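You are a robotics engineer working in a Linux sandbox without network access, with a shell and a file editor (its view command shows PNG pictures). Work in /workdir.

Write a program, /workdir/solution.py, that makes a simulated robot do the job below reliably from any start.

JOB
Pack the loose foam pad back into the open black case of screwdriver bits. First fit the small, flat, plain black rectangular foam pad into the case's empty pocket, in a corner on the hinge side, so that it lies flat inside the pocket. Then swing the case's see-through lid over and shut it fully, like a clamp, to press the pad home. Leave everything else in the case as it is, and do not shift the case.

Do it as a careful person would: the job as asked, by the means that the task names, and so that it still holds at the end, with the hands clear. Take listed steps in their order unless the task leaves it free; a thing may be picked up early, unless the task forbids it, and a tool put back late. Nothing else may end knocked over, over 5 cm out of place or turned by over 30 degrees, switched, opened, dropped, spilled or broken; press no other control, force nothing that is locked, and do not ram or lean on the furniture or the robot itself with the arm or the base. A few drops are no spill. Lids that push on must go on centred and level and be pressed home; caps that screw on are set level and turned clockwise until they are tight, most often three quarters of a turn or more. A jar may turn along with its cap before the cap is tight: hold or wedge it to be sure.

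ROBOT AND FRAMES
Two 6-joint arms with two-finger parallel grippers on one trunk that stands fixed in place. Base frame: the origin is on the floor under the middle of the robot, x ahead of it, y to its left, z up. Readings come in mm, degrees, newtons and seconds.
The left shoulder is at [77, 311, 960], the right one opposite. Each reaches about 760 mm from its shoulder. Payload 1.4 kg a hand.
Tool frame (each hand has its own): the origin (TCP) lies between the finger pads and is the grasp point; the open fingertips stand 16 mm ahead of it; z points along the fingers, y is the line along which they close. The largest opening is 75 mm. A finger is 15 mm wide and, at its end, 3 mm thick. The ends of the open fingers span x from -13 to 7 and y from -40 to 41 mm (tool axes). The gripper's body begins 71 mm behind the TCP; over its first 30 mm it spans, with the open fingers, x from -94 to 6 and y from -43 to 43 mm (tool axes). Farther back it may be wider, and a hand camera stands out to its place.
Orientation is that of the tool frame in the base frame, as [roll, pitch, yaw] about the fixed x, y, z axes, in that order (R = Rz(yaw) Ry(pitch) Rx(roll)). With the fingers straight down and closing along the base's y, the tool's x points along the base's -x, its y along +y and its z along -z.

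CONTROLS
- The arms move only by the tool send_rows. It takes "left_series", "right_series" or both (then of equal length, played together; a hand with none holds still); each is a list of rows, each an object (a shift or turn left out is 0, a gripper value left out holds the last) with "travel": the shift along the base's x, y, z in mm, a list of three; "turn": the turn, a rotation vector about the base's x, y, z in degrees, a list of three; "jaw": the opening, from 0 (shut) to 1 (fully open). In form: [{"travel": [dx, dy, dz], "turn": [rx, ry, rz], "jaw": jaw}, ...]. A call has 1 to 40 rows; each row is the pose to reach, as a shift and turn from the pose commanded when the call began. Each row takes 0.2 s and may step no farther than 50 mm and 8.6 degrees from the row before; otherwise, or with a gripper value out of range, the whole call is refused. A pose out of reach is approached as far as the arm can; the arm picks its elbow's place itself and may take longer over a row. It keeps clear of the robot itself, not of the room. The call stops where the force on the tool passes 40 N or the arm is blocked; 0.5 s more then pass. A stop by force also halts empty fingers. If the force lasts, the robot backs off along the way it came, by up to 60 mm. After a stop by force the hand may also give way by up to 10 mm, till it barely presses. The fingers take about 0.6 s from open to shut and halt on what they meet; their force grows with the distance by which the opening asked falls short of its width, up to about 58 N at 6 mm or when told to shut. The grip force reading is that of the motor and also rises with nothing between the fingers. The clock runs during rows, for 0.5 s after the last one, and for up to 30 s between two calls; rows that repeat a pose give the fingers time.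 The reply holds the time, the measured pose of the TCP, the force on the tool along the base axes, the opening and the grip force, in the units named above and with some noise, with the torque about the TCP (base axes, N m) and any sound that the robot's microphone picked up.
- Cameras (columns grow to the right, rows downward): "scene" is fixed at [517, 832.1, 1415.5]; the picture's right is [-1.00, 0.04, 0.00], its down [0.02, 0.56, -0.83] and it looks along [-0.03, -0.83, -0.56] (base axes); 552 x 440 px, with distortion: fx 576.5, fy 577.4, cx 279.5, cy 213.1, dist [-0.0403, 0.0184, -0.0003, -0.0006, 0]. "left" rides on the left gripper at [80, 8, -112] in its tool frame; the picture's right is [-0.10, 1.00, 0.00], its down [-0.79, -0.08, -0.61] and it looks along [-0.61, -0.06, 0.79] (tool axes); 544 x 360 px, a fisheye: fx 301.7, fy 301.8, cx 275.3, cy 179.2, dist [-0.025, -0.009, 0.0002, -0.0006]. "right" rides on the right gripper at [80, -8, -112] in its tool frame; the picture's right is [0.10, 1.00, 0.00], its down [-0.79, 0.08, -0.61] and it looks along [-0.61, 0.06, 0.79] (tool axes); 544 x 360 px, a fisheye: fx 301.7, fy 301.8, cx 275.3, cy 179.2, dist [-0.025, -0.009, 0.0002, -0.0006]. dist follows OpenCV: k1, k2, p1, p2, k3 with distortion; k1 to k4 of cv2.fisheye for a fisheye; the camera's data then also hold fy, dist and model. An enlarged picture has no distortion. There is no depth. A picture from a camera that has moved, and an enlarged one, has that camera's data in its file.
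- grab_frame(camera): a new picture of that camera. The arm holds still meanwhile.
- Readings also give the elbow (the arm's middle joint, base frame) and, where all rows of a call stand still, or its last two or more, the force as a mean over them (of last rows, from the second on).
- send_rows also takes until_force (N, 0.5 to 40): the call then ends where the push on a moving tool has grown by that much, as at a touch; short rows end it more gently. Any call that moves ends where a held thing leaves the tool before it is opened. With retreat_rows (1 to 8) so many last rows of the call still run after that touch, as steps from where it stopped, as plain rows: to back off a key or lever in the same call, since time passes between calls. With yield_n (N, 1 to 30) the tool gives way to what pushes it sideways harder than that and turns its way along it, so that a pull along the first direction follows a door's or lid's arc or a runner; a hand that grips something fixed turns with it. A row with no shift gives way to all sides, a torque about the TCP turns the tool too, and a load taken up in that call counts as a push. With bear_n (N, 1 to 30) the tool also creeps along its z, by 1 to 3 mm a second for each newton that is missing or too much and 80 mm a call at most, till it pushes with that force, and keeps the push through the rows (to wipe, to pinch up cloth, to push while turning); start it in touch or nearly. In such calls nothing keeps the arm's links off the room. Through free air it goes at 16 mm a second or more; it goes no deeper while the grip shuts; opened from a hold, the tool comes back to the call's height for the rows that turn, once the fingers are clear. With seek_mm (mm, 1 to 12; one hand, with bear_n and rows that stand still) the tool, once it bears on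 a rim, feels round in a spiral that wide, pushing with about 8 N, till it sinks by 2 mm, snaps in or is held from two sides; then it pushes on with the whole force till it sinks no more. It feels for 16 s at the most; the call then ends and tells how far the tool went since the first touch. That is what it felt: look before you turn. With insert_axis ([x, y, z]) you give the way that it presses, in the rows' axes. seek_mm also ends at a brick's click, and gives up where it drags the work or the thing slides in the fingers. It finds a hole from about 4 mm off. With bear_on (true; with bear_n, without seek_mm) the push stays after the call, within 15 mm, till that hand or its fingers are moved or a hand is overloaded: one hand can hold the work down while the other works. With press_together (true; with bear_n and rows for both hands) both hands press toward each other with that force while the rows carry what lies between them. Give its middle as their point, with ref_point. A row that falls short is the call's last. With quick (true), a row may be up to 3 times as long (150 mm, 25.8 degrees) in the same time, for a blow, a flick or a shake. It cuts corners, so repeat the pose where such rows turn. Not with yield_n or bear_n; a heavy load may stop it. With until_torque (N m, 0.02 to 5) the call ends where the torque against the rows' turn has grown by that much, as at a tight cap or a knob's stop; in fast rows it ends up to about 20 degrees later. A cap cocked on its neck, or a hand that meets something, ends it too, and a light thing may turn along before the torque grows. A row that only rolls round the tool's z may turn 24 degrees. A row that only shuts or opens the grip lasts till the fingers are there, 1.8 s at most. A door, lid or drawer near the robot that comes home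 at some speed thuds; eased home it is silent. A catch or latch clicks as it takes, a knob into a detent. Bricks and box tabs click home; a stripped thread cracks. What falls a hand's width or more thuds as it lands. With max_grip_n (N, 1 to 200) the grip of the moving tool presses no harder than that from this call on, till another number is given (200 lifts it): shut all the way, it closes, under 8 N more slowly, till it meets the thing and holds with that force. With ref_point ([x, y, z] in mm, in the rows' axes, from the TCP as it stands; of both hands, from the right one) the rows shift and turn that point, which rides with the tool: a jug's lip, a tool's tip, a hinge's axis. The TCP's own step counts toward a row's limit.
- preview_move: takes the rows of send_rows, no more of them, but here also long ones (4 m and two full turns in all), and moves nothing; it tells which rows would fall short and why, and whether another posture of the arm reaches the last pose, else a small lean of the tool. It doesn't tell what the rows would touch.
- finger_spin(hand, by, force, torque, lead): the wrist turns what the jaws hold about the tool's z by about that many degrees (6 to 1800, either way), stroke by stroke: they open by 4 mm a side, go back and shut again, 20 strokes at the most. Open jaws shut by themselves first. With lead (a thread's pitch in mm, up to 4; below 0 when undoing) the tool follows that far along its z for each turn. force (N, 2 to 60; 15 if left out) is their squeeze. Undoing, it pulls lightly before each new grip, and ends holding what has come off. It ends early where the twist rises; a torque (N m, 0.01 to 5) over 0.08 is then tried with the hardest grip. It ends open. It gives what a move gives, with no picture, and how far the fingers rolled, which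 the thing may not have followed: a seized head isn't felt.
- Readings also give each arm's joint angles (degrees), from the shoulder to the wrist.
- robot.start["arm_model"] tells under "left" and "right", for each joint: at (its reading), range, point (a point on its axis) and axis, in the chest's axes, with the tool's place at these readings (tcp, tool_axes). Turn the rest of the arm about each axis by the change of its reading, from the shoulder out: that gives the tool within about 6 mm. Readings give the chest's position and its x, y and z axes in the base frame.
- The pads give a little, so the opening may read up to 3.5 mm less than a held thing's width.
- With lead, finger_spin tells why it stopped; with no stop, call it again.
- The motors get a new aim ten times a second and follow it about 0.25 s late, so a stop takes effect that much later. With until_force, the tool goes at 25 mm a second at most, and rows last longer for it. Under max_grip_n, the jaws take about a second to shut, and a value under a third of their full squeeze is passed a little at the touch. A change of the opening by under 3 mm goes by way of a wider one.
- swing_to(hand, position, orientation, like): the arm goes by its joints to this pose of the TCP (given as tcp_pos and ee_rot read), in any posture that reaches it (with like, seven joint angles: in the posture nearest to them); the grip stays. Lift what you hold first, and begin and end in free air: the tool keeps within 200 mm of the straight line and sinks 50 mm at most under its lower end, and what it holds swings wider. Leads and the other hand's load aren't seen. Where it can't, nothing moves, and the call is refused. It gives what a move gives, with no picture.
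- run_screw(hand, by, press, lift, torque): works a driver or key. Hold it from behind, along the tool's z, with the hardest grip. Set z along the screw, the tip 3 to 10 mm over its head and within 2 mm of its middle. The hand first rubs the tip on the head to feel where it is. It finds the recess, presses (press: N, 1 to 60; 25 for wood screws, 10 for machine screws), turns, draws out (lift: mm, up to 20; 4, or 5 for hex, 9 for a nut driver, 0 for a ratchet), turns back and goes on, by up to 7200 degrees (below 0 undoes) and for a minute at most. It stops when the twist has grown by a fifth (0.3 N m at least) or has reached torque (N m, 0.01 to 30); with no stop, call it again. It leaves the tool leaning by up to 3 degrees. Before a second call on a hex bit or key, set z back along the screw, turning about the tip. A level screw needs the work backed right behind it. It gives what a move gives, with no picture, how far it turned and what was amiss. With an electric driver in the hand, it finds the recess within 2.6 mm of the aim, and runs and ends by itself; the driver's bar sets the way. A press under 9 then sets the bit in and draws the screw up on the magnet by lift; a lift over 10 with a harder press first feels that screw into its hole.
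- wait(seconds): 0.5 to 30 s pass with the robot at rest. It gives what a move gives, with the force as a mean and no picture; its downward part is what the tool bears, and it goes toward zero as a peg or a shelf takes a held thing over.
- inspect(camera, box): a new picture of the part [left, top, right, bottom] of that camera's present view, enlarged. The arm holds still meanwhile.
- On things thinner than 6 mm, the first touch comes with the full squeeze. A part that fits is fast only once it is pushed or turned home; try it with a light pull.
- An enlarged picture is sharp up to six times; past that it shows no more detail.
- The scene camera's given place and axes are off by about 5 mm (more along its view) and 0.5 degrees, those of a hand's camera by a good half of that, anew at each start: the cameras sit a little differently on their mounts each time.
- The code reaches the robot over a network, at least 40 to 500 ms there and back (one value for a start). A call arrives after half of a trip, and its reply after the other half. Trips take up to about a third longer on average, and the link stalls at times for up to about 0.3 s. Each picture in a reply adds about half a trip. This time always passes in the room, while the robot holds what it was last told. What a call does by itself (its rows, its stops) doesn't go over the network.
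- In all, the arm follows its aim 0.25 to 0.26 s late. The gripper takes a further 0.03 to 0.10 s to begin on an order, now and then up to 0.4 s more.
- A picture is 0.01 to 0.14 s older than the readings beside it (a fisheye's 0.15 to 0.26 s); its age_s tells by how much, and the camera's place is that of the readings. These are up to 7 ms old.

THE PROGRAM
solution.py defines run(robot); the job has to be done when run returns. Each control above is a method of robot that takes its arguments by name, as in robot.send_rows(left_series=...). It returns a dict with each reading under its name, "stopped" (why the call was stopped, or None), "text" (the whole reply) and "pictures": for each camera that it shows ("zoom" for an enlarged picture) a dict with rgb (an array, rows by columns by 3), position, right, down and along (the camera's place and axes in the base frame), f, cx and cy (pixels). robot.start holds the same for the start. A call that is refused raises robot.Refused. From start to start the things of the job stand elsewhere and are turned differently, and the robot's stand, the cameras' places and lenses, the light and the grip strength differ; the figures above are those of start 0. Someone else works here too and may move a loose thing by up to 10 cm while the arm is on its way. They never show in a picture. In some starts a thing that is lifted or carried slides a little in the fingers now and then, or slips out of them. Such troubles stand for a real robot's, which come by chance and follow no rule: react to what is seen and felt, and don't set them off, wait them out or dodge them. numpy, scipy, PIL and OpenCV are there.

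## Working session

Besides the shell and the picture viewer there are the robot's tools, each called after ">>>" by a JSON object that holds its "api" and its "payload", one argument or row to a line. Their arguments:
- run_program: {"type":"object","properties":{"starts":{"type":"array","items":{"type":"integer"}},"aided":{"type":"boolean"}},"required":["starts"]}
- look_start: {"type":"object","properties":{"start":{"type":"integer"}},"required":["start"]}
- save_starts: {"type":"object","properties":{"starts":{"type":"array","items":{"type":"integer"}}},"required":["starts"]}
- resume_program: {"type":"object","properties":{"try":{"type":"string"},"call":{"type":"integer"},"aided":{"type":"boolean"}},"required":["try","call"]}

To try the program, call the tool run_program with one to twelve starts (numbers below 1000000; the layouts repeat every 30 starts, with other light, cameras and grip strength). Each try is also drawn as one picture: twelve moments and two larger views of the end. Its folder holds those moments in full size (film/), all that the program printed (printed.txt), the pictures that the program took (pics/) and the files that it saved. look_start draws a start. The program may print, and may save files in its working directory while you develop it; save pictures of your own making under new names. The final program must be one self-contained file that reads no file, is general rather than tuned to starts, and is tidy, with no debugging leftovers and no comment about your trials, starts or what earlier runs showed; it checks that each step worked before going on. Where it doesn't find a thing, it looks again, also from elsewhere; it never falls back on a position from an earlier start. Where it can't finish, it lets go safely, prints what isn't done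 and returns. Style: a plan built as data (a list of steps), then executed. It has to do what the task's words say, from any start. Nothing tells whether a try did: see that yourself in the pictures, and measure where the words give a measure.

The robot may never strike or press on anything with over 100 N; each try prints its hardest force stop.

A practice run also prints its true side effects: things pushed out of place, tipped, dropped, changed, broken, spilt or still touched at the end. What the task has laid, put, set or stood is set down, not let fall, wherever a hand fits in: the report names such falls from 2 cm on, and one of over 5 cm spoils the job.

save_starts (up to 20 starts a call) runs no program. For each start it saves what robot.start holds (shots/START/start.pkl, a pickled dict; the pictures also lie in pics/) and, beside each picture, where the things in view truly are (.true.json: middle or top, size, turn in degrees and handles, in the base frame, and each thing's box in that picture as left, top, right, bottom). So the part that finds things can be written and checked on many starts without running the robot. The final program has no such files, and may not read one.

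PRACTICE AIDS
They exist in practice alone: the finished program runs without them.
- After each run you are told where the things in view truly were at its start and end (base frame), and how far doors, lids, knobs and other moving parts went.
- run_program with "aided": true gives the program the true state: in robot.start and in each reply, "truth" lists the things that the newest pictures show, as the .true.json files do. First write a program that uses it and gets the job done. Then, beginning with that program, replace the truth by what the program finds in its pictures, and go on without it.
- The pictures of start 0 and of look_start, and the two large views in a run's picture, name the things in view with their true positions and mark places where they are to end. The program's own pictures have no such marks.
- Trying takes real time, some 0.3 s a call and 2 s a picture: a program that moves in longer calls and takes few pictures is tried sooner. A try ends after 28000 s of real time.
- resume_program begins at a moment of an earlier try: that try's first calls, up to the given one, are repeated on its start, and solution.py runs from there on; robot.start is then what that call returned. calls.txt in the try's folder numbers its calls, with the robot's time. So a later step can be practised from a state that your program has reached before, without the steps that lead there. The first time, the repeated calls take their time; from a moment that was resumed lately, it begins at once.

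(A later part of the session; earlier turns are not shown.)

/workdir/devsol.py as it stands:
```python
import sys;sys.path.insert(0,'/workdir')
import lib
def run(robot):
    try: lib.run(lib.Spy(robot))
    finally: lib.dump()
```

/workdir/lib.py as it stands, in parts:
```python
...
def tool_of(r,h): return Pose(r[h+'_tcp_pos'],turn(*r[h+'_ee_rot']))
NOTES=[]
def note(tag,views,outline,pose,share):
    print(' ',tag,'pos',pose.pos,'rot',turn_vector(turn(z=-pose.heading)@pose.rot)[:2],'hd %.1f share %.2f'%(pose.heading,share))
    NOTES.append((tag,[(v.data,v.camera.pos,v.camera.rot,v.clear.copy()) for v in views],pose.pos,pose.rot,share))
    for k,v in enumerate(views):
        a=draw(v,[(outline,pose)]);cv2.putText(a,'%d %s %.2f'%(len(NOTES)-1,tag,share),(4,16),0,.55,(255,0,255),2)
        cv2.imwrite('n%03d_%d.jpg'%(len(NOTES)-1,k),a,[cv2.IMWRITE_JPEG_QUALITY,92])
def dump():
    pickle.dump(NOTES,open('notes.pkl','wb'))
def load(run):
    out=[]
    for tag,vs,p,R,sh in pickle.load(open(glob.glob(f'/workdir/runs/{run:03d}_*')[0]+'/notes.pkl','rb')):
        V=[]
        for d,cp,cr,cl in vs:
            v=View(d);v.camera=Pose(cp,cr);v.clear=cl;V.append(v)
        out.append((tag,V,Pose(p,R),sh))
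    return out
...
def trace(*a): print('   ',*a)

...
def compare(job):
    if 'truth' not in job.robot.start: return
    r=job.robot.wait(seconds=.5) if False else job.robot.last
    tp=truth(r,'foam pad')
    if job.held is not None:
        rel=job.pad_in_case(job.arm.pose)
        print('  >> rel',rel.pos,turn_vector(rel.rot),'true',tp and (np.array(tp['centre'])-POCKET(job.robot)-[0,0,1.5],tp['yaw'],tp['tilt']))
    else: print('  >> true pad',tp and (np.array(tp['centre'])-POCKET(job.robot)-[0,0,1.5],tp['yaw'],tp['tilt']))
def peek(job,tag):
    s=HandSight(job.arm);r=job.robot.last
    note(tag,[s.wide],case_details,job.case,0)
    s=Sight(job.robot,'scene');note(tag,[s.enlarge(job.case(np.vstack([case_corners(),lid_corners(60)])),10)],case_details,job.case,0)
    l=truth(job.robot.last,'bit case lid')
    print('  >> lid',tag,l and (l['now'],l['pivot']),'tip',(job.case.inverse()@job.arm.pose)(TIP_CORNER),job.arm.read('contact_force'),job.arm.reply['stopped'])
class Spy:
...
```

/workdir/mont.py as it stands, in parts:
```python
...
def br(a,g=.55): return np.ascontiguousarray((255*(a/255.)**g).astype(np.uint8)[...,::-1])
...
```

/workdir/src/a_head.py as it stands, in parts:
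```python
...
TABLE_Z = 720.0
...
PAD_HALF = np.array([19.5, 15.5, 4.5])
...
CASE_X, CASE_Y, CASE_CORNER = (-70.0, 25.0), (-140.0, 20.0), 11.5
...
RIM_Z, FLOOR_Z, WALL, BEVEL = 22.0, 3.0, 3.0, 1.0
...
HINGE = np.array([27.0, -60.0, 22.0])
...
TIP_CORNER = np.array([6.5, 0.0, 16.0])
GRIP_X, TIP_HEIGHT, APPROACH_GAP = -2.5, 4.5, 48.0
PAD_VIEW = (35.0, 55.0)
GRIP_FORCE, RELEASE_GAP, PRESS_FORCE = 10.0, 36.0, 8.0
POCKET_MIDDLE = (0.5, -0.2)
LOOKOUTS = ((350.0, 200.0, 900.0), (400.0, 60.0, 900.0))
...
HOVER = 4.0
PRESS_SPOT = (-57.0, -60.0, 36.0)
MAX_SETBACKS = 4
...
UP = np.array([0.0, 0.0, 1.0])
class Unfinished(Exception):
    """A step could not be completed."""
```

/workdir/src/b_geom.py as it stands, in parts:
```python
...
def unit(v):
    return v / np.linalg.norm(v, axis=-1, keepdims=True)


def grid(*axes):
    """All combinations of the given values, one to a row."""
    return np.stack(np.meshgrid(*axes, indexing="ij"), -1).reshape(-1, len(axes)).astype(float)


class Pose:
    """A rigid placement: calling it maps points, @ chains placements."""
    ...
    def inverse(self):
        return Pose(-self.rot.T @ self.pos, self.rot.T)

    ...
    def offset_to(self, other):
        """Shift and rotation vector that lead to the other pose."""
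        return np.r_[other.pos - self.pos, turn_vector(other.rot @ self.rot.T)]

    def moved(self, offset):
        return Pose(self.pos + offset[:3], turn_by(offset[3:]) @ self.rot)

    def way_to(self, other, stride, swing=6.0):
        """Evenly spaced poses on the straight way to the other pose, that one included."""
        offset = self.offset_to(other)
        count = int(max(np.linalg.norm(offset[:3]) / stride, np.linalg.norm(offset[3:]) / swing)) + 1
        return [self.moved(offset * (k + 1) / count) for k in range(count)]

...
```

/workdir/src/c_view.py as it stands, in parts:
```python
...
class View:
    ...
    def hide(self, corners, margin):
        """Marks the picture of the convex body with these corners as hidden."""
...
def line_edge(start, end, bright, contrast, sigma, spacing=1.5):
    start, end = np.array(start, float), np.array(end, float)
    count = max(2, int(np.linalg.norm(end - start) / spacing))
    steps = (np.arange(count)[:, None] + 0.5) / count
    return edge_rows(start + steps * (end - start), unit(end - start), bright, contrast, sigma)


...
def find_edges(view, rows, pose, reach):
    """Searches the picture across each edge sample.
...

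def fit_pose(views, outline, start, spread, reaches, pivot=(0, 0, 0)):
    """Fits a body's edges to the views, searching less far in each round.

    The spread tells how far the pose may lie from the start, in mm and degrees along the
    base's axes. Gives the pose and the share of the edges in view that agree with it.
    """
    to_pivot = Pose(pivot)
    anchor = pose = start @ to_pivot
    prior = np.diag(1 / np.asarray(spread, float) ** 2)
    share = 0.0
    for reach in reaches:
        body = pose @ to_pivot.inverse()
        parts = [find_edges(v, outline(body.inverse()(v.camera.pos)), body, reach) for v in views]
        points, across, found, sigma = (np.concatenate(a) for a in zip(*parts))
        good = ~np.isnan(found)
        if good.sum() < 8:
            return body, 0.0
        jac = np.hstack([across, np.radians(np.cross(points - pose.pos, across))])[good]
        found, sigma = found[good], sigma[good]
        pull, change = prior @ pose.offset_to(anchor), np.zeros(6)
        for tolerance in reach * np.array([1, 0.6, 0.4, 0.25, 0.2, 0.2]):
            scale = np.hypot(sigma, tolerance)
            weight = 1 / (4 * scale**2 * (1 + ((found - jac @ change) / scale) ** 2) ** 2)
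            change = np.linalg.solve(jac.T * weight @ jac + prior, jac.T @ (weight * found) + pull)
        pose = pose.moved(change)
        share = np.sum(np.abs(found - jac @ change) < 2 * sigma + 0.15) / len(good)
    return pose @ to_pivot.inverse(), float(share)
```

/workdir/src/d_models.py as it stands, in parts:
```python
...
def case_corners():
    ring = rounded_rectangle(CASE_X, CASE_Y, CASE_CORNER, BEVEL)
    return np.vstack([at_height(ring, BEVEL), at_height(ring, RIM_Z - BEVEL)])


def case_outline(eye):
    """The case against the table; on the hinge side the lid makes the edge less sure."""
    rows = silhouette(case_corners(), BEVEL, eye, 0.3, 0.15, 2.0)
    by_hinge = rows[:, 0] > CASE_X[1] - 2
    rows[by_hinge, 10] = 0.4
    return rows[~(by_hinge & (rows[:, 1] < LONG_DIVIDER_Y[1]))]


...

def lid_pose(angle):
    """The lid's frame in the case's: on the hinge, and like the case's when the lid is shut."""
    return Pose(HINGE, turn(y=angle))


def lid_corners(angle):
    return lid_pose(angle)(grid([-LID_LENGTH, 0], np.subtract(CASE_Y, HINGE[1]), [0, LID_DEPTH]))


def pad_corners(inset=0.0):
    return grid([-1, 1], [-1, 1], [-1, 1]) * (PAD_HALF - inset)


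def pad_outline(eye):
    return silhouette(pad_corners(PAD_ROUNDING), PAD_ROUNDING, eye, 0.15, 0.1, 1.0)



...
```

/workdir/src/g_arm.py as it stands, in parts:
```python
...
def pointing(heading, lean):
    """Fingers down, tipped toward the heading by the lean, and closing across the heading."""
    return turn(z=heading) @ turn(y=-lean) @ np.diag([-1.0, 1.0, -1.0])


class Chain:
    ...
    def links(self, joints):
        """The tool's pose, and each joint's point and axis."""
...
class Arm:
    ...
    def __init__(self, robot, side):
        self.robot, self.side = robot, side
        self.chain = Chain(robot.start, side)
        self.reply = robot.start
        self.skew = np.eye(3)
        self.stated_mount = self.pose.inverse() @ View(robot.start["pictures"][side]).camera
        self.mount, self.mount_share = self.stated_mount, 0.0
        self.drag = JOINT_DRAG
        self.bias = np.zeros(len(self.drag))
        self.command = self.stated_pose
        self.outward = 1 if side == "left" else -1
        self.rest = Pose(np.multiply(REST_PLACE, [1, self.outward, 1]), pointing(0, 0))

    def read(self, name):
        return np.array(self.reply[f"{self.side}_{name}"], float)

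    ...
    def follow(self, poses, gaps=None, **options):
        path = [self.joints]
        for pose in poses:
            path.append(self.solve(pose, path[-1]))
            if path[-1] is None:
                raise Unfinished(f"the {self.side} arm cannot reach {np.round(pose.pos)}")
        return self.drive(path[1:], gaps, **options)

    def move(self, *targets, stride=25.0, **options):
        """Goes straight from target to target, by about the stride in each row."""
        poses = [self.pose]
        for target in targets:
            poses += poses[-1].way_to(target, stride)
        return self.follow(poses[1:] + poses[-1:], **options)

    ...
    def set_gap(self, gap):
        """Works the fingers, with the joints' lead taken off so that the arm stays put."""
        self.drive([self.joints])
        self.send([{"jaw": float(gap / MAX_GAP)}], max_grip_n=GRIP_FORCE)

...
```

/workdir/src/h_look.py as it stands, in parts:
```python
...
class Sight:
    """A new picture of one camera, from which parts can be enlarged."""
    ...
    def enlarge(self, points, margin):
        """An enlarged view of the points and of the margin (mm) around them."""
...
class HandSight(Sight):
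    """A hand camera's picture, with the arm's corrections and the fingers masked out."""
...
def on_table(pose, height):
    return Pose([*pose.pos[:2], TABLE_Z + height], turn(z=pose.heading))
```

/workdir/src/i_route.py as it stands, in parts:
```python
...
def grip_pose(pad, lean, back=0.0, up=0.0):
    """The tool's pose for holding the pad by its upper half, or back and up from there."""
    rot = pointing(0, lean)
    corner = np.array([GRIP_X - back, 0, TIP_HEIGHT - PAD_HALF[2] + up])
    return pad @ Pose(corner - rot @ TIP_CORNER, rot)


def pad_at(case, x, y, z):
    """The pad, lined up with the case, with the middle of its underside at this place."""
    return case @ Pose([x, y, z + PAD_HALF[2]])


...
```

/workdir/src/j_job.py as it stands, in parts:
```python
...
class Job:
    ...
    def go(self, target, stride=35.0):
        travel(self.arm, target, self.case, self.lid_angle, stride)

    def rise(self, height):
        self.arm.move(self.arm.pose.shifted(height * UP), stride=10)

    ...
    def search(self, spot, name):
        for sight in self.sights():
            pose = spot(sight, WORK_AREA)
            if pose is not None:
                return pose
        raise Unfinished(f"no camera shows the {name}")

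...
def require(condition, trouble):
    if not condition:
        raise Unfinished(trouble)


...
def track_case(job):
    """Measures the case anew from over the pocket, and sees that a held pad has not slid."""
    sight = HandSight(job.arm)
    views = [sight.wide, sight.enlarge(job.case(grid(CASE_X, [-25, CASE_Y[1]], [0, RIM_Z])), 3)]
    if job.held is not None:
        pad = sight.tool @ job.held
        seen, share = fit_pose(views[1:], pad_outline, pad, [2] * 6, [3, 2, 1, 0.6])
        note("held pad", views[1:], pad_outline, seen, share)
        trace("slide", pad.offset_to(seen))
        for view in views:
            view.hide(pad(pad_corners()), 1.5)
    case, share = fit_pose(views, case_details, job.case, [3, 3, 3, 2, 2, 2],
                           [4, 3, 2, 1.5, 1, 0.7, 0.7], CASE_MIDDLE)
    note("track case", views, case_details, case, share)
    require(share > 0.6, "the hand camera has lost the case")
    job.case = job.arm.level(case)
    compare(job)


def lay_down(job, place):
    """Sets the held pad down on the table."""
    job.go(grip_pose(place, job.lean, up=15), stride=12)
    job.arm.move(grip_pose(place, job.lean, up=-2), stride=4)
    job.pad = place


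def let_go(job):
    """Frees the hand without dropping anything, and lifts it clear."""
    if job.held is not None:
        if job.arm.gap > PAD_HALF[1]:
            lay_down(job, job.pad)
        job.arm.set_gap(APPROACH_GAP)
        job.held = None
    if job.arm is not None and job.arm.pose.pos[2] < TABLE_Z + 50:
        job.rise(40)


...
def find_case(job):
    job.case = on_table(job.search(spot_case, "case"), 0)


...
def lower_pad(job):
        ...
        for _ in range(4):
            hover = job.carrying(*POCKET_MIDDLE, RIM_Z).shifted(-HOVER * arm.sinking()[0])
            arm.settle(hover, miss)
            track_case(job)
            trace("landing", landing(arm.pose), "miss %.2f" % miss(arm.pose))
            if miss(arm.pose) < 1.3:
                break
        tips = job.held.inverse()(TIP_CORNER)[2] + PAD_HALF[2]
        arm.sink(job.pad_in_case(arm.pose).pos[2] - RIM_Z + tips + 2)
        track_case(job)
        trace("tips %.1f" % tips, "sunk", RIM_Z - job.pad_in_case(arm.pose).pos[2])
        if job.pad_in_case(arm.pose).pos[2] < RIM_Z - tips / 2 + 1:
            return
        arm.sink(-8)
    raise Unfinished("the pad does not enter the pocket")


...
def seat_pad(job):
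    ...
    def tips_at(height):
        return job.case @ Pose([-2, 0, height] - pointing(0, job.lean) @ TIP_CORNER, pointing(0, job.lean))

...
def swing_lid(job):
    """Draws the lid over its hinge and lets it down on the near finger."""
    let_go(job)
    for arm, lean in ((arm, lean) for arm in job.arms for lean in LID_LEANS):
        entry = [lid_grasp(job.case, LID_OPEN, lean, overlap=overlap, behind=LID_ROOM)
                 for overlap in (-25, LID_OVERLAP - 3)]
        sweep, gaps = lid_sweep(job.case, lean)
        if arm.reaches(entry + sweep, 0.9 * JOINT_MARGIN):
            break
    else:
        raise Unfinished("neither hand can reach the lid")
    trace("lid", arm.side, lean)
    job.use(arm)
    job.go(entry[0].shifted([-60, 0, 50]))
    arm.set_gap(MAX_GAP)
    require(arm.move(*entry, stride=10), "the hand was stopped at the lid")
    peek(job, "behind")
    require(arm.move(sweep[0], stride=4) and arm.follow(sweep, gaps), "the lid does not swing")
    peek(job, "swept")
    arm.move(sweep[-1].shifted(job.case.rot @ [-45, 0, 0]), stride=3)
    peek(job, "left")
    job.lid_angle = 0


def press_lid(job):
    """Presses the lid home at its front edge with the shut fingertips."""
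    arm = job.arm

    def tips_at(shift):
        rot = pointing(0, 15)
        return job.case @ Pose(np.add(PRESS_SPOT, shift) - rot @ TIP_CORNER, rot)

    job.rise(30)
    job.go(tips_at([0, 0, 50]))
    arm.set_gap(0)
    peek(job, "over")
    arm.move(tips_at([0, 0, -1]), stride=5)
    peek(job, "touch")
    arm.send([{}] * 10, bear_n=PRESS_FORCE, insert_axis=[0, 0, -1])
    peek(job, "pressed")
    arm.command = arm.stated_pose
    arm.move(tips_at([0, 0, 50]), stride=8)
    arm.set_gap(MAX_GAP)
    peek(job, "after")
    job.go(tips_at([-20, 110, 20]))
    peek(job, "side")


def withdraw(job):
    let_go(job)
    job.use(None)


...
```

View /workdir/pics/a.png

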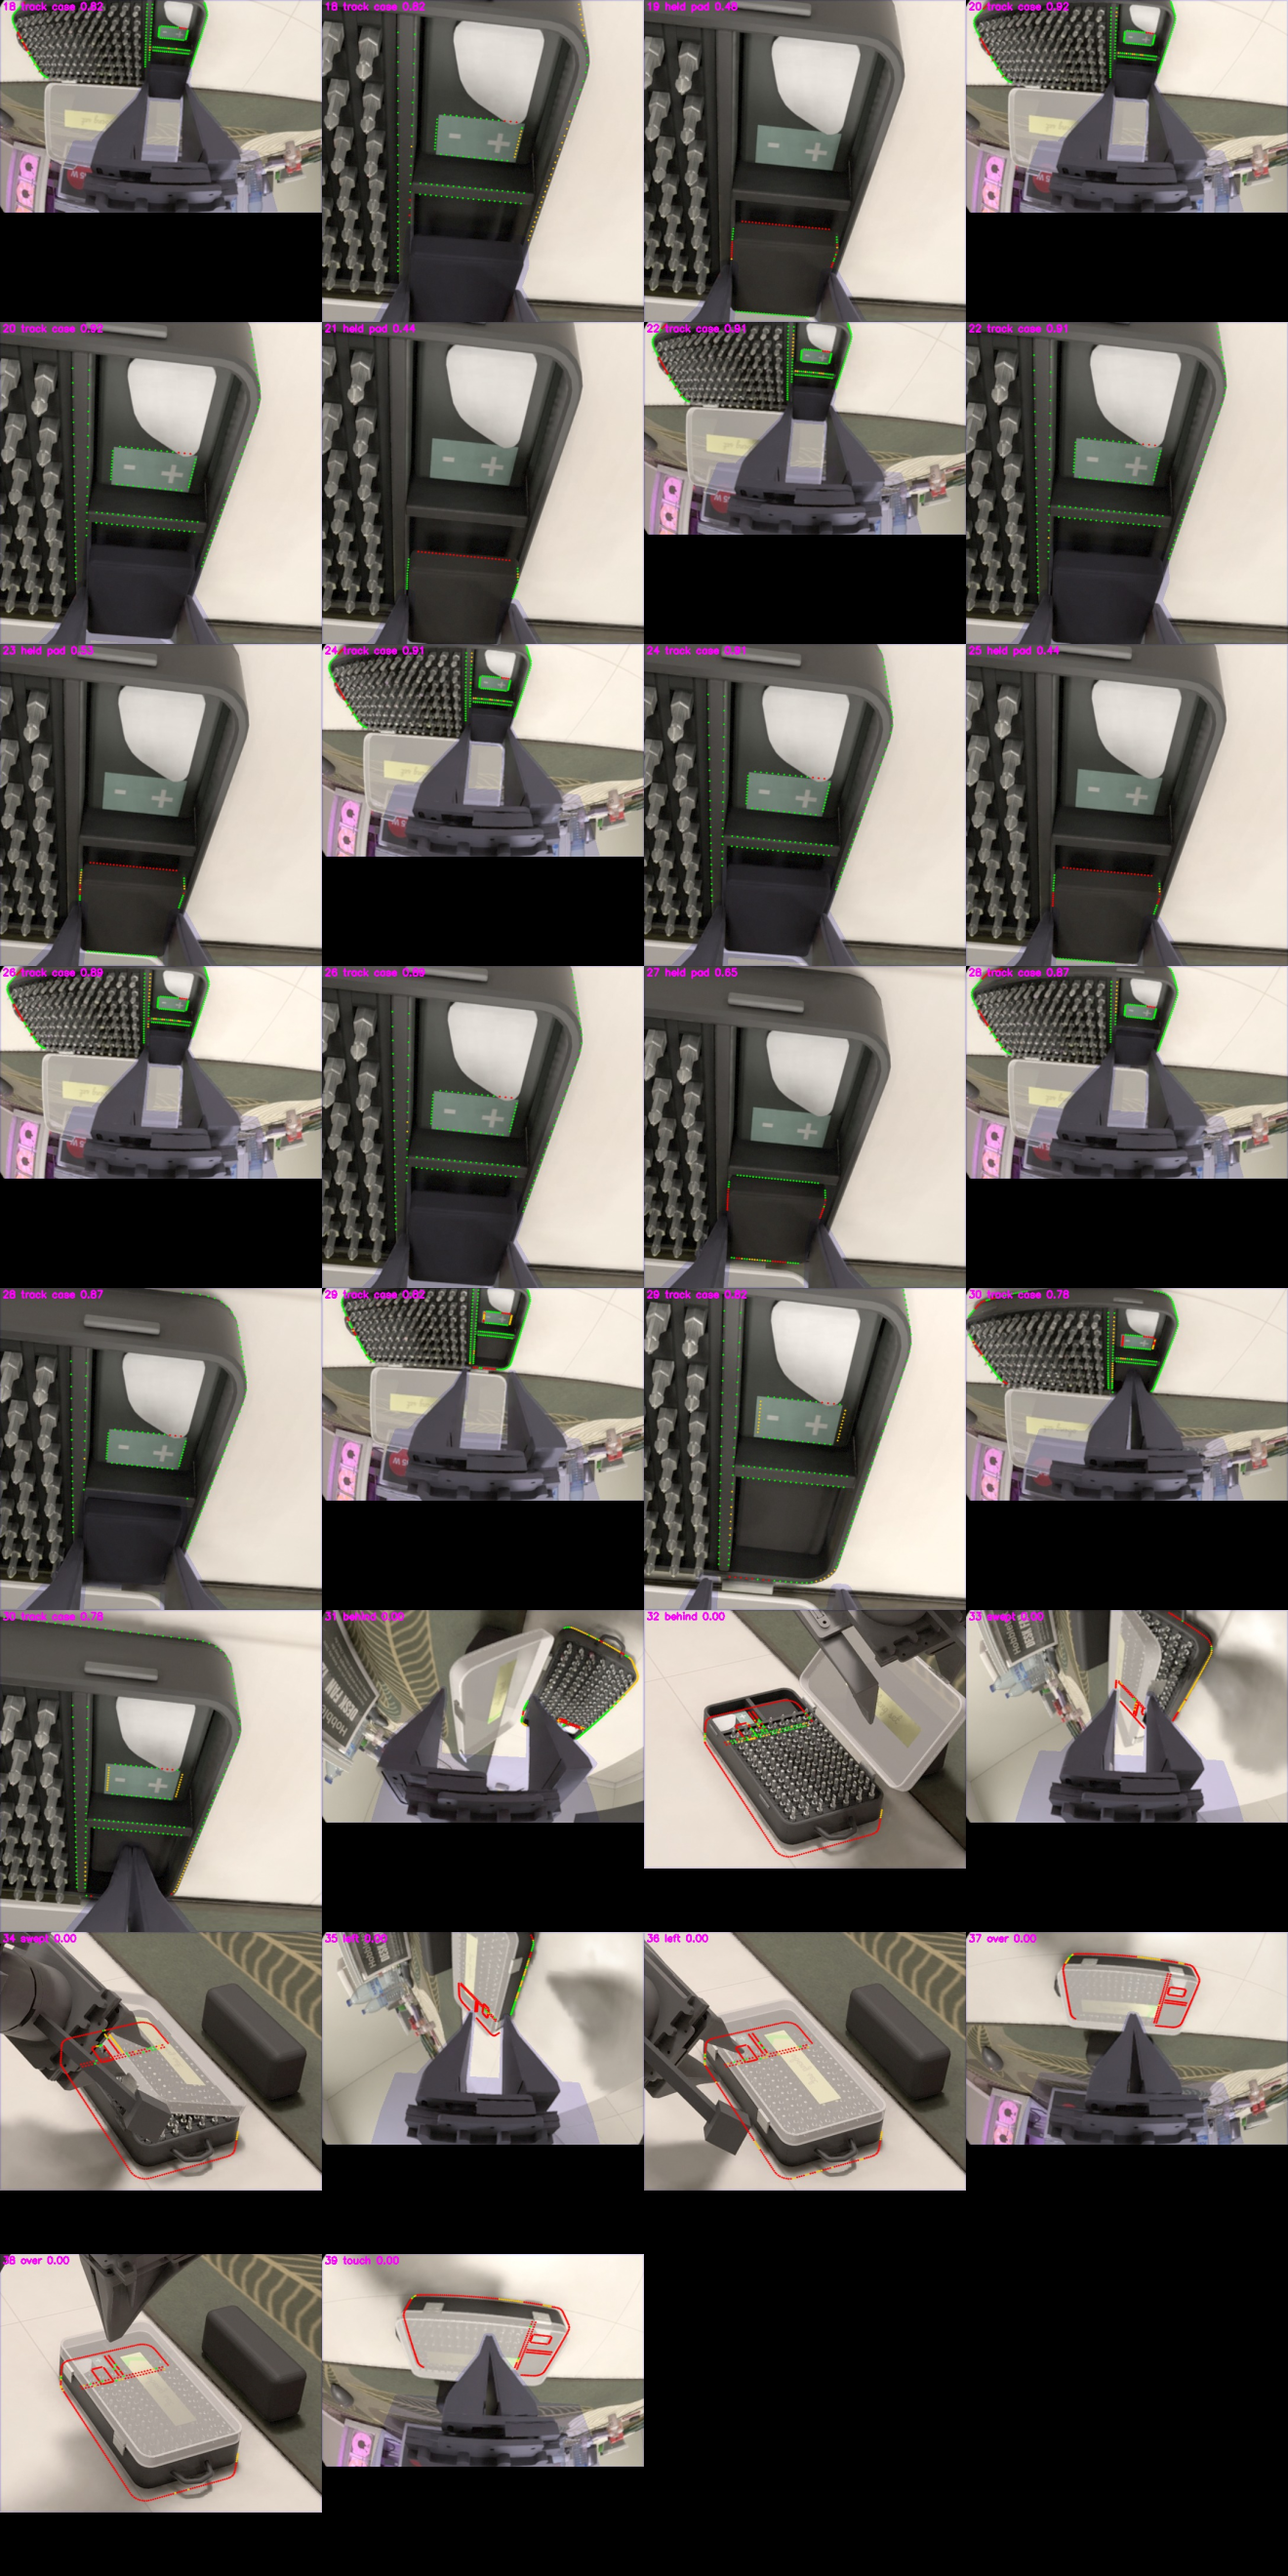

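```bash
cd /workdir && cat > t19.py <<'E'
from lib import *
N=load(19)
ims=[]
for i in (37,39,43):
    v=N[i][1][0];ims.append(cv2.resize(br(v.rgb,.8)[0:200,120:440],None,fx=2.5,fy=2.5,interpolation=cv2.INTER_CUBIC))
ims.append(cv2.resize(br(N[38][1][0].rgb,.8),(800,800))[250:750])
cv2.imwrite('pics/a.png',np.vstack([np.hstack(ims[:2]),np.hstack(ims[2:])]))
E
OMP_NUM_THREADS=1 python t19.py
```

```text
(no output)
```

View /workdir/pics/a.png

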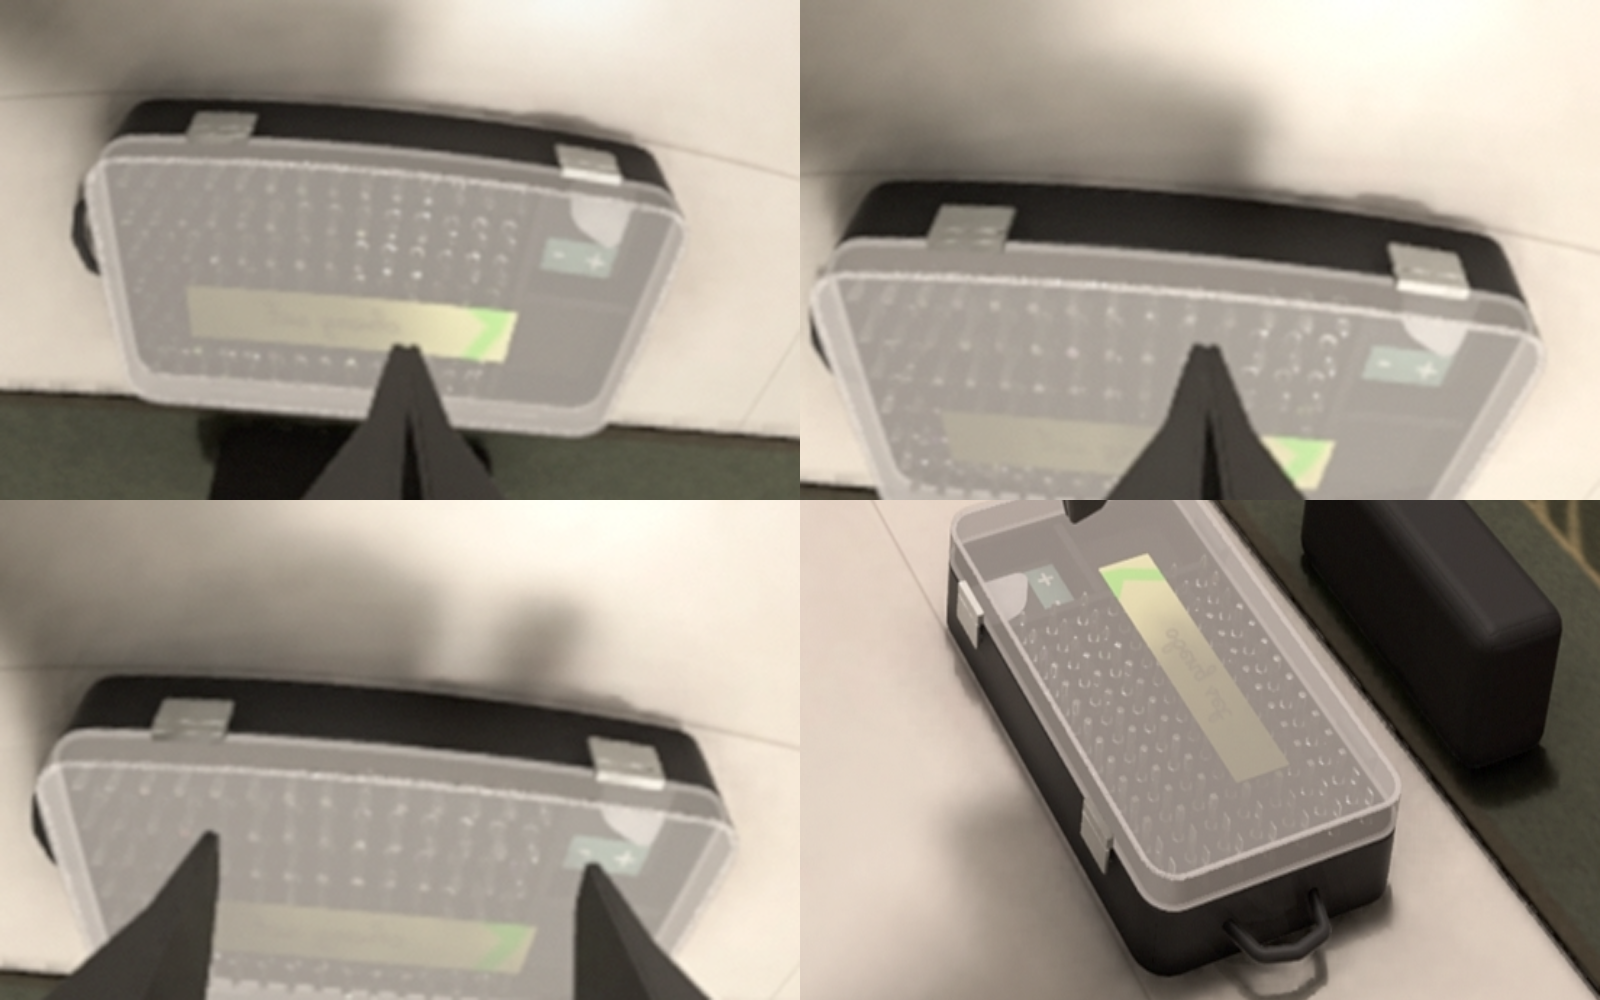

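```bash
cd /workdir && python - <<'E'
def sub(f,a,b):
    s=open(f).read();assert a in s,(f,a);open(f,'w').write(s.replace(a,b))
J='src/j_job.py'
sub('src/d_models.py','''def lid_pose(''','''def case_front(eye):
    """The part of the outline that a shut lid leaves in view from the front."""
    rows = case_outline(eye)
    return rows[(rows[:, 0] < CASE_X[0] + CASE_CORNER + 2) & (rows[:, 2] < RIM_Z - 3)]


def lid_pose(''')
sub(J,'''    views = [sight.wide, sight.enlarge(job.case(grid(CASE_X, [-25, CASE_Y[1]], [0, RIM_Z])), 3)]
    if job.held is not None:
        pad = sight.tool @ job.held
        seen, share = fit_pose(views[1:], pad_outline, pad, [2] * 6, [3, 2, 1, 0.6])
        note("held pad", views[1:], pad_outline, seen, share)
        trace("slide", pad.offset_to(seen))
        for view in views:
            view.hide(pad(pad_corners()), 1.5)
''','''    pocket_end = job.case(grid(CASE_X, [-25, CASE_Y[1]], [0, RIM_Z]))
    pad = None if job.held is None else sight.tool @ job.held
    shown = pocket_end if pad is None else np.vstack([pocket_end, pad(pad_corners())])
    views = [sight.wide, sight.enlarge(shown, 3)]
    if pad is not None:
        edges = pad_outline(pad.inverse()(views[1].camera.pos))
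        slide = edge_offset(views[1], edges[(edges[:, 0] > 0) & (np.abs(edges[:, 1]) < 11)], pad, 2.5)
        trace("slide", slide, "gap", job.arm.gap)
        for view in views:
            view.hide(pad(pad_corners()), 1.5)
''')
sub('src/c_view.py','''def fit_pose(''','''def edge_offset(view, rows, pose, reach):
    """How far a straight edge lies from its samples, or NaN if the view shows no such edge."""
    found = find_edges(view, rows, pose, reach)[2]
    sound = found[~np.isnan(found)]
    agreeing = np.abs(sound - np.median(sound)) < 0.6 if len(sound) else sound
    return np.median(sound) if agreeing.sum() > 0.6 * len(rows) else np.nan


def fit_pose(''')
sub(J,'''def lay_down(''','''def lid_gap(job):
    """How far the lid's front edge stands over the rim, or NaN if the lid is not down."""
    sight = HandSight(job.arm)
    view = sight.enlarge(job.case(grid(CASE_X[:1], CASE_Y, [0, RIM_Z])), 15)
    case, share = fit_pose([view], case_front, job.case, [12, 12, 4, 2, 2, 4], [14, 10, 6, 4, 2, 1],
                           (CASE_X[0], HINGE[1], 0))
    note("front", [view], case_front, case, share)
    require(share > 0.6, "the hand camera does not show the case's front")
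    edge = line_edge([CASE_X[0], HINGE[1] - 38, RIM_Z], [CASE_X[0], HINGE[1] + 38, RIM_Z], UP, 0.7, 0.3)
    ray = unit(case(edge[:, :3]).mean(0) - view.camera.pos)
    gap = edge_offset(view, edge, case, 7) / np.hypot(*ray[:2])
    note("lid gap %.1f" % gap, [view], lambda eye: edge, case, share)
    return gap


def lay_down(''')
sub(J,'''RIM_Z + tips + 2)''','''RIM_Z + tips - 0.5)''')
s=open(J).read()
i=s.index('def press_lid');j=s.index('def withdraw')
s=s[:i]+'''def press_lid(job):
    """Presses the lid home at its front edge with the shut fingertips."""
    arm = job.arm

    def tips_over(height):
        return fingertips_at(job.case, np.add(PRESS_SPOT, height * UP), PRESS_LEAN)

    job.rise(30)
    job.go(tips_over(40))
    arm.set_gap(0)
    require(not np.isnan(lid_gap(job)), "the lid has not come down")
    for depth in PRESS_DEPTHS:
        arm.move(tips_over(4), stride=8)
        arm.move(tips_over(-depth), stride=4)
        peek(job, "pressed")
        arm.follow(tips_over(-depth).way_to(tips_over(40), 8))
        if lid_gap(job) < 2:
            return
    raise Unfinished("the lid does not shut fully")


'''+s[j:]
s=s.replace('''        return job.case @ Pose([-2, 0, height] - pointing(0, job.lean) @ TIP_CORNER, pointing(0, job.lean))''','''        return fingertips_at(job.case, [-2, 0, height], job.lean)''')
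s=s.replace('''    peek(job, "left")\n''','')
s=s.replace('''    let_go(job)
    for arm, lean in''','''    let_go(job)
    job.case = Pose([*job.case.pos[:2], TABLE_Z], job.first_case.rot)
    for arm, lean in''').replace('''    job.case = on_table(job.search(spot_case''','''    job.first_case = job.case = on_table(job.search(spot_case''')
open(J,'w').write(s)
sub('src/i_route.py','''def pad_at(''','''def fingertips_at(frame, place, lean):
    """The tool's pose that has the fingertips' lowest corners at this place of the frame."""
    rot = pointing(0, lean)
    return frame @ Pose(place - rot @ TIP_CORNER, rot)


def pad_at(''')
sub('src/i_route.py','''    rot = pointing(0, lean)
    corner = np.array([GRIP_X - back, 0, TIP_HEIGHT - PAD_HALF[2] + up])
    return pad @ Pose(corner - rot @ TIP_CORNER, rot)
''','''    return fingertips_at(pad, [GRIP_X - back, 0, TIP_HEIGHT - PAD_HALF[2] + up], lean)
''')
sub('src/a_head.py','PRESS_SPOT = (-57.0, -60.0, 36.0)','PRESS_SPOT, PRESS_LEAN, PRESS_DEPTHS = (-57.0, -60.0, 36.0), 25.0, (25.0, 50.0)')
sub('src/a_head.py','GRIP_FORCE, RELEASE_GAP, PRESS_FORCE = 10.0, 36.0, 8.0','GRIP_FORCE, RELEASE_GAP = 10.0, 34.5')
sub('src/a_head.py','POCKET_MIDDLE = (0.5, -0.2)','POCKET_MIDDLE = (-0.3, -0.2)')
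sub('src/g_arm.py','''                self.command = self.stated_pose
                return False
            self.command = self.command.moved(offset)
''','''                self.command, self.command_known = self.stated_pose, False
                return False
            self.command = self.command.moved(offset)
        if not self.command_known and np.count_nonzero(sense) > 3:
            trace("resync", self.command.offset_to(self.chain.links(self.joints + self.bias + sense * self.drag)[0]))
            self.command = self.chain.links(self.joints + self.bias + sense * self.drag)[0]
            self.command_known = True
''')
sub('src/g_arm.py','''        self.command = self.stated_pose
        self.outward''','''        self.command, self.command_known = self.stated_pose, True
        self.outward''')
s=open('lib.py').read()
s=s.replace("NOTES=[]","NOTES=[]\nimport builtins\nLOG=[]\ndef print(*a):\n    if os.path.exists('/workdir/src') and 'robot_link' in ''.join(map(str,sys.argv)): LOG.append(' '.join(map(str,a)))\n    else: builtins.print(*a)")
s=s.replace("NOTES=[]\nimport builtins\nLOG=[]\ndef print(*a):\n    if os.path.exists('/workdir/src') and 'robot_link' in ''.join(map(str,sys.argv)): LOG.append(' '.join(map(str,a)))\n    else: builtins.print(*a)","NOTES=[]\nimport builtins\nLOG=None\ndef print(*a):\n    if LOG is None: builtins.print(*a);return\n    t=' '.join(map(str,a));LOG.write(t+'\\n');LOG.flush()\n    if t[:1]!=' ': builtins.print(t)")
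s=s.replace("""    s=Sight(job.robot,'scene');note(tag,[s.enlarge(job.case(np.vstack([case_corners(),lid_corners(60)])),10)],case_details,job.case,0)
""","")
s=s.replace("    s=HandSight(job.arm);r=job.robot.last","    if 'truth' not in job.robot.start: return\n    s=HandSight(job.arm);r=job.robot.last")
open('lib.py','w').write(s)
open('solution.py','w').write('''import sys;sys.path.insert(0,'/workdir')
import lib
def run(robot):
    lib.LOG=open('log.txt','w')
    try: lib.run(lib.Spy(robot))
    finally: lib.dump()
''')
E
cp solution.py devsol.py; OMP_NUM_THREADS=1 python -c "import lib"
```

```text
(no output)
```

>>> {"api": "run_program", "payload": {
  "starts": [0,1,2,3],
  "aided": true
}}

```text
start 0: the program ran to its end; ended at 168 s after 119 calls; force stops 0; side effects: none; picture: runs/020_start0/film.png
truly, at the start (base frame, mm): foam pad middle [560.0, 192.0, 724.0], turned -134.0 degrees; bit case pocket top [592.0, -40.0, 723.0], turned -90.0 degrees; bit case lid middle [657.0, -100.0, 778.0], turned to 123.8 degrees (shut 0.0, open 180.0); blue brush middle [420.0, 563.0, 723.0], turned -82.0 degrees; plastic spudger middle [460.0, 560.0, 722.0], turned -94.0 degrees; alcohol pad middle [540.0, 550.0, 734.0], turned -90.0 degrees; microfibre cloth middle [474.0, 748.0, 721.0]; small opening pick middle [540.0, -39.0, 733.0], turned -90.0 degrees; bit magnetiser middle [547.0, -40.0, 727.0], turned -90.0 degrees; bit case middle [571.0, -110.0, 731.0], turned -90.0 degrees; power adapter middle [675.0, -100.0, 749.0], turned 0.0 degrees
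truly, at the end (base frame, mm): foam pad middle [599.0, -37.0, 727.0], turned -91.0 degrees; bit case pocket top [600.0, -37.0, 723.0], turned -91.0 degrees; bit case lid middle [575.0, -97.0, 753.0], turned to -0.0 degrees (shut 0.0, open 180.0); blue brush middle [420.0, 563.0, 723.0], turned -82.0 degrees; plastic spudger middle [460.0, 560.0, 722.0], turned -94.0 degrees; alcohol pad middle [540.0, 550.0, 734.0], turned -90.0 degrees; flat bit middle [539.0, -167.0, 737.0], turned -91.0 degrees; flat bit middle [539.0, -159.0, 737.0], turned -91.0 degrees; flat bit middle [551.0, -167.0, 737.0], turned -91.0 degrees; square bit middle [539.0, -151.0, 737.0], turned -91.0 degrees; flat bit middle [551.0, -159.0, 737.0], turned -91.0 degrees; square bit middle [539.0, -143.0, 737.0], turned -91.0 degrees; flat bit middle [563.0, -167.0, 737.0], turned -91.0 degrees; square bit middle [551.0, -151.0, 737.0], turned -91.0 degrees; flat bit middle [563.0, -160.0, 737.0], turned -91.0 degrees; square bit middle [539.0, -135.0, 737.0], turned -91.0 degrees
truly, parts that move: bit case lid turns from 0 (shut) to 180 (open) degrees: 123.8 at the start, -0 to 123.9 on the way, -0 at the end
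bring the pad to the case: the pad needs another grip to reach the pocket

start 1: the program ran to its end; ended at 241 s after 142 calls; force stops 0; side effects: none; picture: runs/020_start1/film.png
truly, at the start (base frame, mm): foam pad middle [486.0, 39.0, 724.0], turned 153.0 degrees; bit case pocket top [542.0, -40.0, 723.0], turned -90.0 degrees; bit case lid middle [607.0, -100.0, 778.0], turned to 123.8 degrees (shut 0.0, open 180.0); blue brush middle [370.0, 563.0, 723.0], turned -82.0 degrees; plastic spudger middle [410.0, 560.0, 722.0], turned -94.0 degrees; alcohol pad middle [490.0, 550.0, 734.0], turned -90.0 degrees; microfibre cloth middle [424.0, 748.0, 721.0]; small opening pick middle [490.0, -39.0, 733.0], turned -90.0 degrees; bit magnetiser middle [497.0, -40.0, 727.0], turned -90.0 degrees; bit case middle [521.0, -110.0, 731.0], turned -90.0 degrees; power adapter middle [625.0, -100.0, 749.0], turned 0.0 degrees
truly, at the end (base frame, mm): foam pad middle [542.0, -41.0, 727.0], turned 90.0 degrees; bit case pocket top [542.0, -41.0, 723.0], turned -90.0 degrees; bit case lid middle [606.0, -101.0, 778.0], turned to 124.4 degrees (shut 0.0, open 180.0); blue brush middle [370.0, 563.0, 723.0], turned -82.0 degrees; plastic spudger middle [410.0, 560.0, 722.0], turned -94.0 degrees; alcohol pad middle [490.0, 550.0, 734.0], turned -90.0 degrees; flat bit middle [483.0, -171.0, 737.0], turned -90.0 degrees; flat bit middle [483.0, -163.0, 737.0], turned -90.0 degrees; flat bit middle [495.0, -171.0, 737.0], turned -90.0 degrees; square bit middle [483.0, -155.0, 737.0], turned -90.0 degrees; flat bit middle [495.0, -163.0, 737.0], turned -90.0 degrees; flat bit middle [507.0, -171.0, 737.0], turned -90.0 degrees; square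 bit middle [483.0, -147.0, 737.0], turned -90.0 degrees; square bit middle [495.0, -155.0, 737.0], turned -90.0 degrees; flat bit middle [507.0, -163.0, 737.0], turned -90.0 degrees; flat bit middle [519.0, -171.0, 737.0], turned -90.0 degrees
truly, parts that move: bit case lid turns from 0 (shut) to 180 (open) degrees: 123.8 at the start, 123.7 to 124.4 on the way, 124.4 at the end
press the lid shut: the lid has not come down
press the lid shut: the lid has not come down
press the lid shut: the lid has not come down
press the lid shut: the lid has not come down
press the lid shut: the lid has not come down
Not done: swing the lid over; press the lid shut

start 2: the program ran to its end; ended at 176 s after 112 calls; force stops 0; side effects: none; picture: runs/020_start2/film.png
truly, at the start (base frame, mm): foam pad middle [555.0, 242.0, 724.0], turned 47.0 degrees; bit case pocket top [542.0, -40.0, 723.0], turned -90.0 degrees; bit case lid middle [607.0, -100.0, 778.0], turned to 123.8 degrees (shut 0.0, open 180.0); square bit middle [483.0, -155.0, 737.0], turned -90.0 degrees; square bit middle [483.0, -147.0, 737.0], turned -90.0 degrees; flat bit middle [483.0, -163.0, 737.0], turned -90.0 degrees; square bit middle [483.0, -139.0, 737.0], turned -90.0 degrees; flat bit middle [483.0, -171.0, 737.0], turned -90.0 degrees; hex bit middle [483.0, -131.0, 737.0], turned -90.0 degrees; hex bit middle [483.0, -123.0, 737.0], turned -90.0 degrees; hex bit middle [483.0, -115.0, 737.0], turned -90.0 degrees; star bit middle [483.0, -107.0, 737.0], turned -90.0 degrees; star bit middle [483.0, -99.0, 737.0], turned -90.0 degrees; square bit middle [495.0, -155.0, 737.0], turned -90.0 degrees; square bit middle [495.0, -147.0, 737.0], turned -90.0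 degrees; flat bit middle [495.0, -163.0, 737.0], turned -90.0 degrees
truly, at the end (base frame, mm): foam pad middle [529.0, -59.0, 727.0], turned 88.0 degrees; bit case pocket top [530.0, -60.0, 723.0], turned -92.0 degrees; bit case lid middle [504.0, -119.0, 753.0], turned to -0.0 degrees (shut 0.0, open 180.0); blue brush middle [370.0, 563.0, 723.0], turned -82.0 degrees; plastic spudger middle [410.0, 560.0, 722.0], turned -94.0 degrees; alcohol pad middle [490.0, 550.0, 734.0], turned -90.0 degrees; flat bit middle [465.0, -189.0, 737.0], turned -92.0 degrees; flat bit middle [466.0, -180.0, 737.0], turned -92.0 degrees; flat bit middle [477.0, -189.0, 737.0], turned -92.0 degrees; square bit middle [467.0, -173.0, 737.0], turned -92.0 degrees; flat bit middle [478.0, -181.0, 737.0], turned -91.0 degrees; flat bit middle [490.0, -189.0, 737.0], turned -92.0 degrees; square bit middle [466.0, -164.0, 737.0], turned -92.0 degrees; square bit middle [478.0, -173.0, 737.0], turned -92.0 degrees; flat bit middle [491.0, -181.0, 737.0], turned -92.0 degrees; flat bit middle [502.0, -190.0, 737.0], turned -91.0 degrees
truly, parts that move: bit case lid turns from 0 (shut) to 180 (open) degrees: 123.8 at the start, -0 to 127.1 on the way, -0 at the end
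press the lid shut: the hand camera does not show the case's front

start 3: the program ran to its end; ended at 177 s after 124 calls; force stops 0; side effects: none; picture: runs/020_start3/film.png
truly, at the start (base frame, mm): foam pad middle [485.0, 139.0, 724.0], turned 109.0 degrees; bit case pocket top [492.0, -90.0, 723.0], turned -90.0 degrees; bit case lid middle [557.0, -150.0, 778.0], turned to 123.8 degrees (shut 0.0, open 180.0); plastic spudger middle [360.0, 510.0, 722.0], turned -94.0 degrees; blue brush middle [320.0, 513.0, 723.0], turned -82.0 degrees; alcohol pad middle [440.0, 500.0, 734.0], turned -90.0 degrees; bit case middle [471.0, -160.0, 731.0], turned -90.0 degrees; small opening pick middle [440.0, -89.0, 733.0], turned -90.0 degrees; microfibre cloth middle [374.0, 698.0, 721.0]; bit magnetiser middle [447.0, -90.0, 727.0], turned -90.0 degrees; power adapter middle [575.0, -150.0, 749.0], turned 0.0 degrees; star pillow middle [613.0, 745.0, 755.0]
truly, at the end (base frame, mm): foam pad middle [452.0, 147.0, 724.0], turned 103.0 degrees; bit case pocket top [492.0, -90.0, 723.0], turned -90.0 degrees; bit case lid middle [557.0, -150.0, 778.0], turned to 123.8 degrees (shut 0.0, open 180.0); blue brush middle [320.0, 513.0, 723.0], turned -82.0 degrees; plastic spudger middle [360.0, 510.0, 722.0], turned -94.0 degrees; alcohol pad middle [440.0, 500.0, 734.0], turned -90.0 degrees; flat bit middle [433.0, -221.0, 737.0], turned -90.0 degrees; flat bit middle [433.0, -213.0, 737.0], turned -90.0 degrees; flat bit middle [445.0, -221.0, 737.0], turned -90.0 degrees; square bit middle [433.0, -205.0, 737.0], turned -90.0 degrees; flat bit middle [445.0, -213.0, 737.0], turned -90.0 degrees; flat bit middle [457.0, -221.0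, 737.0], turned -90.0 degrees; square bit middle [433.0, -197.0, 737.0], turned -90.0 degrees; square bit middle [445.0, -205.0, 737.0], turned -90.0 degrees; flat bit middle [457.0, -213.0, 737.0], turned -90.0 degrees; flat bit middle [470.0, -221.0, 737.0], turned -90.0 degrees
truly, parts that move: bit case lid turns from 0 (shut) to 180 (open) degrees: 123.8 at the start, 123.8 to 123.8 on the way, 123.8 at the end; near controller right stick turns from -22 (shut) to 22 (open) degrees: -0 at the start, -0 to -0 on the way, -0 at the end; near controller left stick turns from -22 (shut) to 22 (open) degrees: -0 at the start, -0 to -0 on the way, -0 at the end
bring the pad to the case: the pad sits badly in the fingers
grip the pad: the pad is not where it should be
bring the pad to the case: the hand camera does not show the case
find the pad: the left arm was stopped (stopped in row 18 (left hand): the held thing left the tool; the commanded pose is now the measured one)
bring the pad to the case: the hand camera does not show the case
Not done: find the pad; reach for the pad; grip the pad; bring the pad to the case; lower the pad into the pocket; let go of the pad; see that the pad lies flat; swing the lid over; press the lid shut
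```

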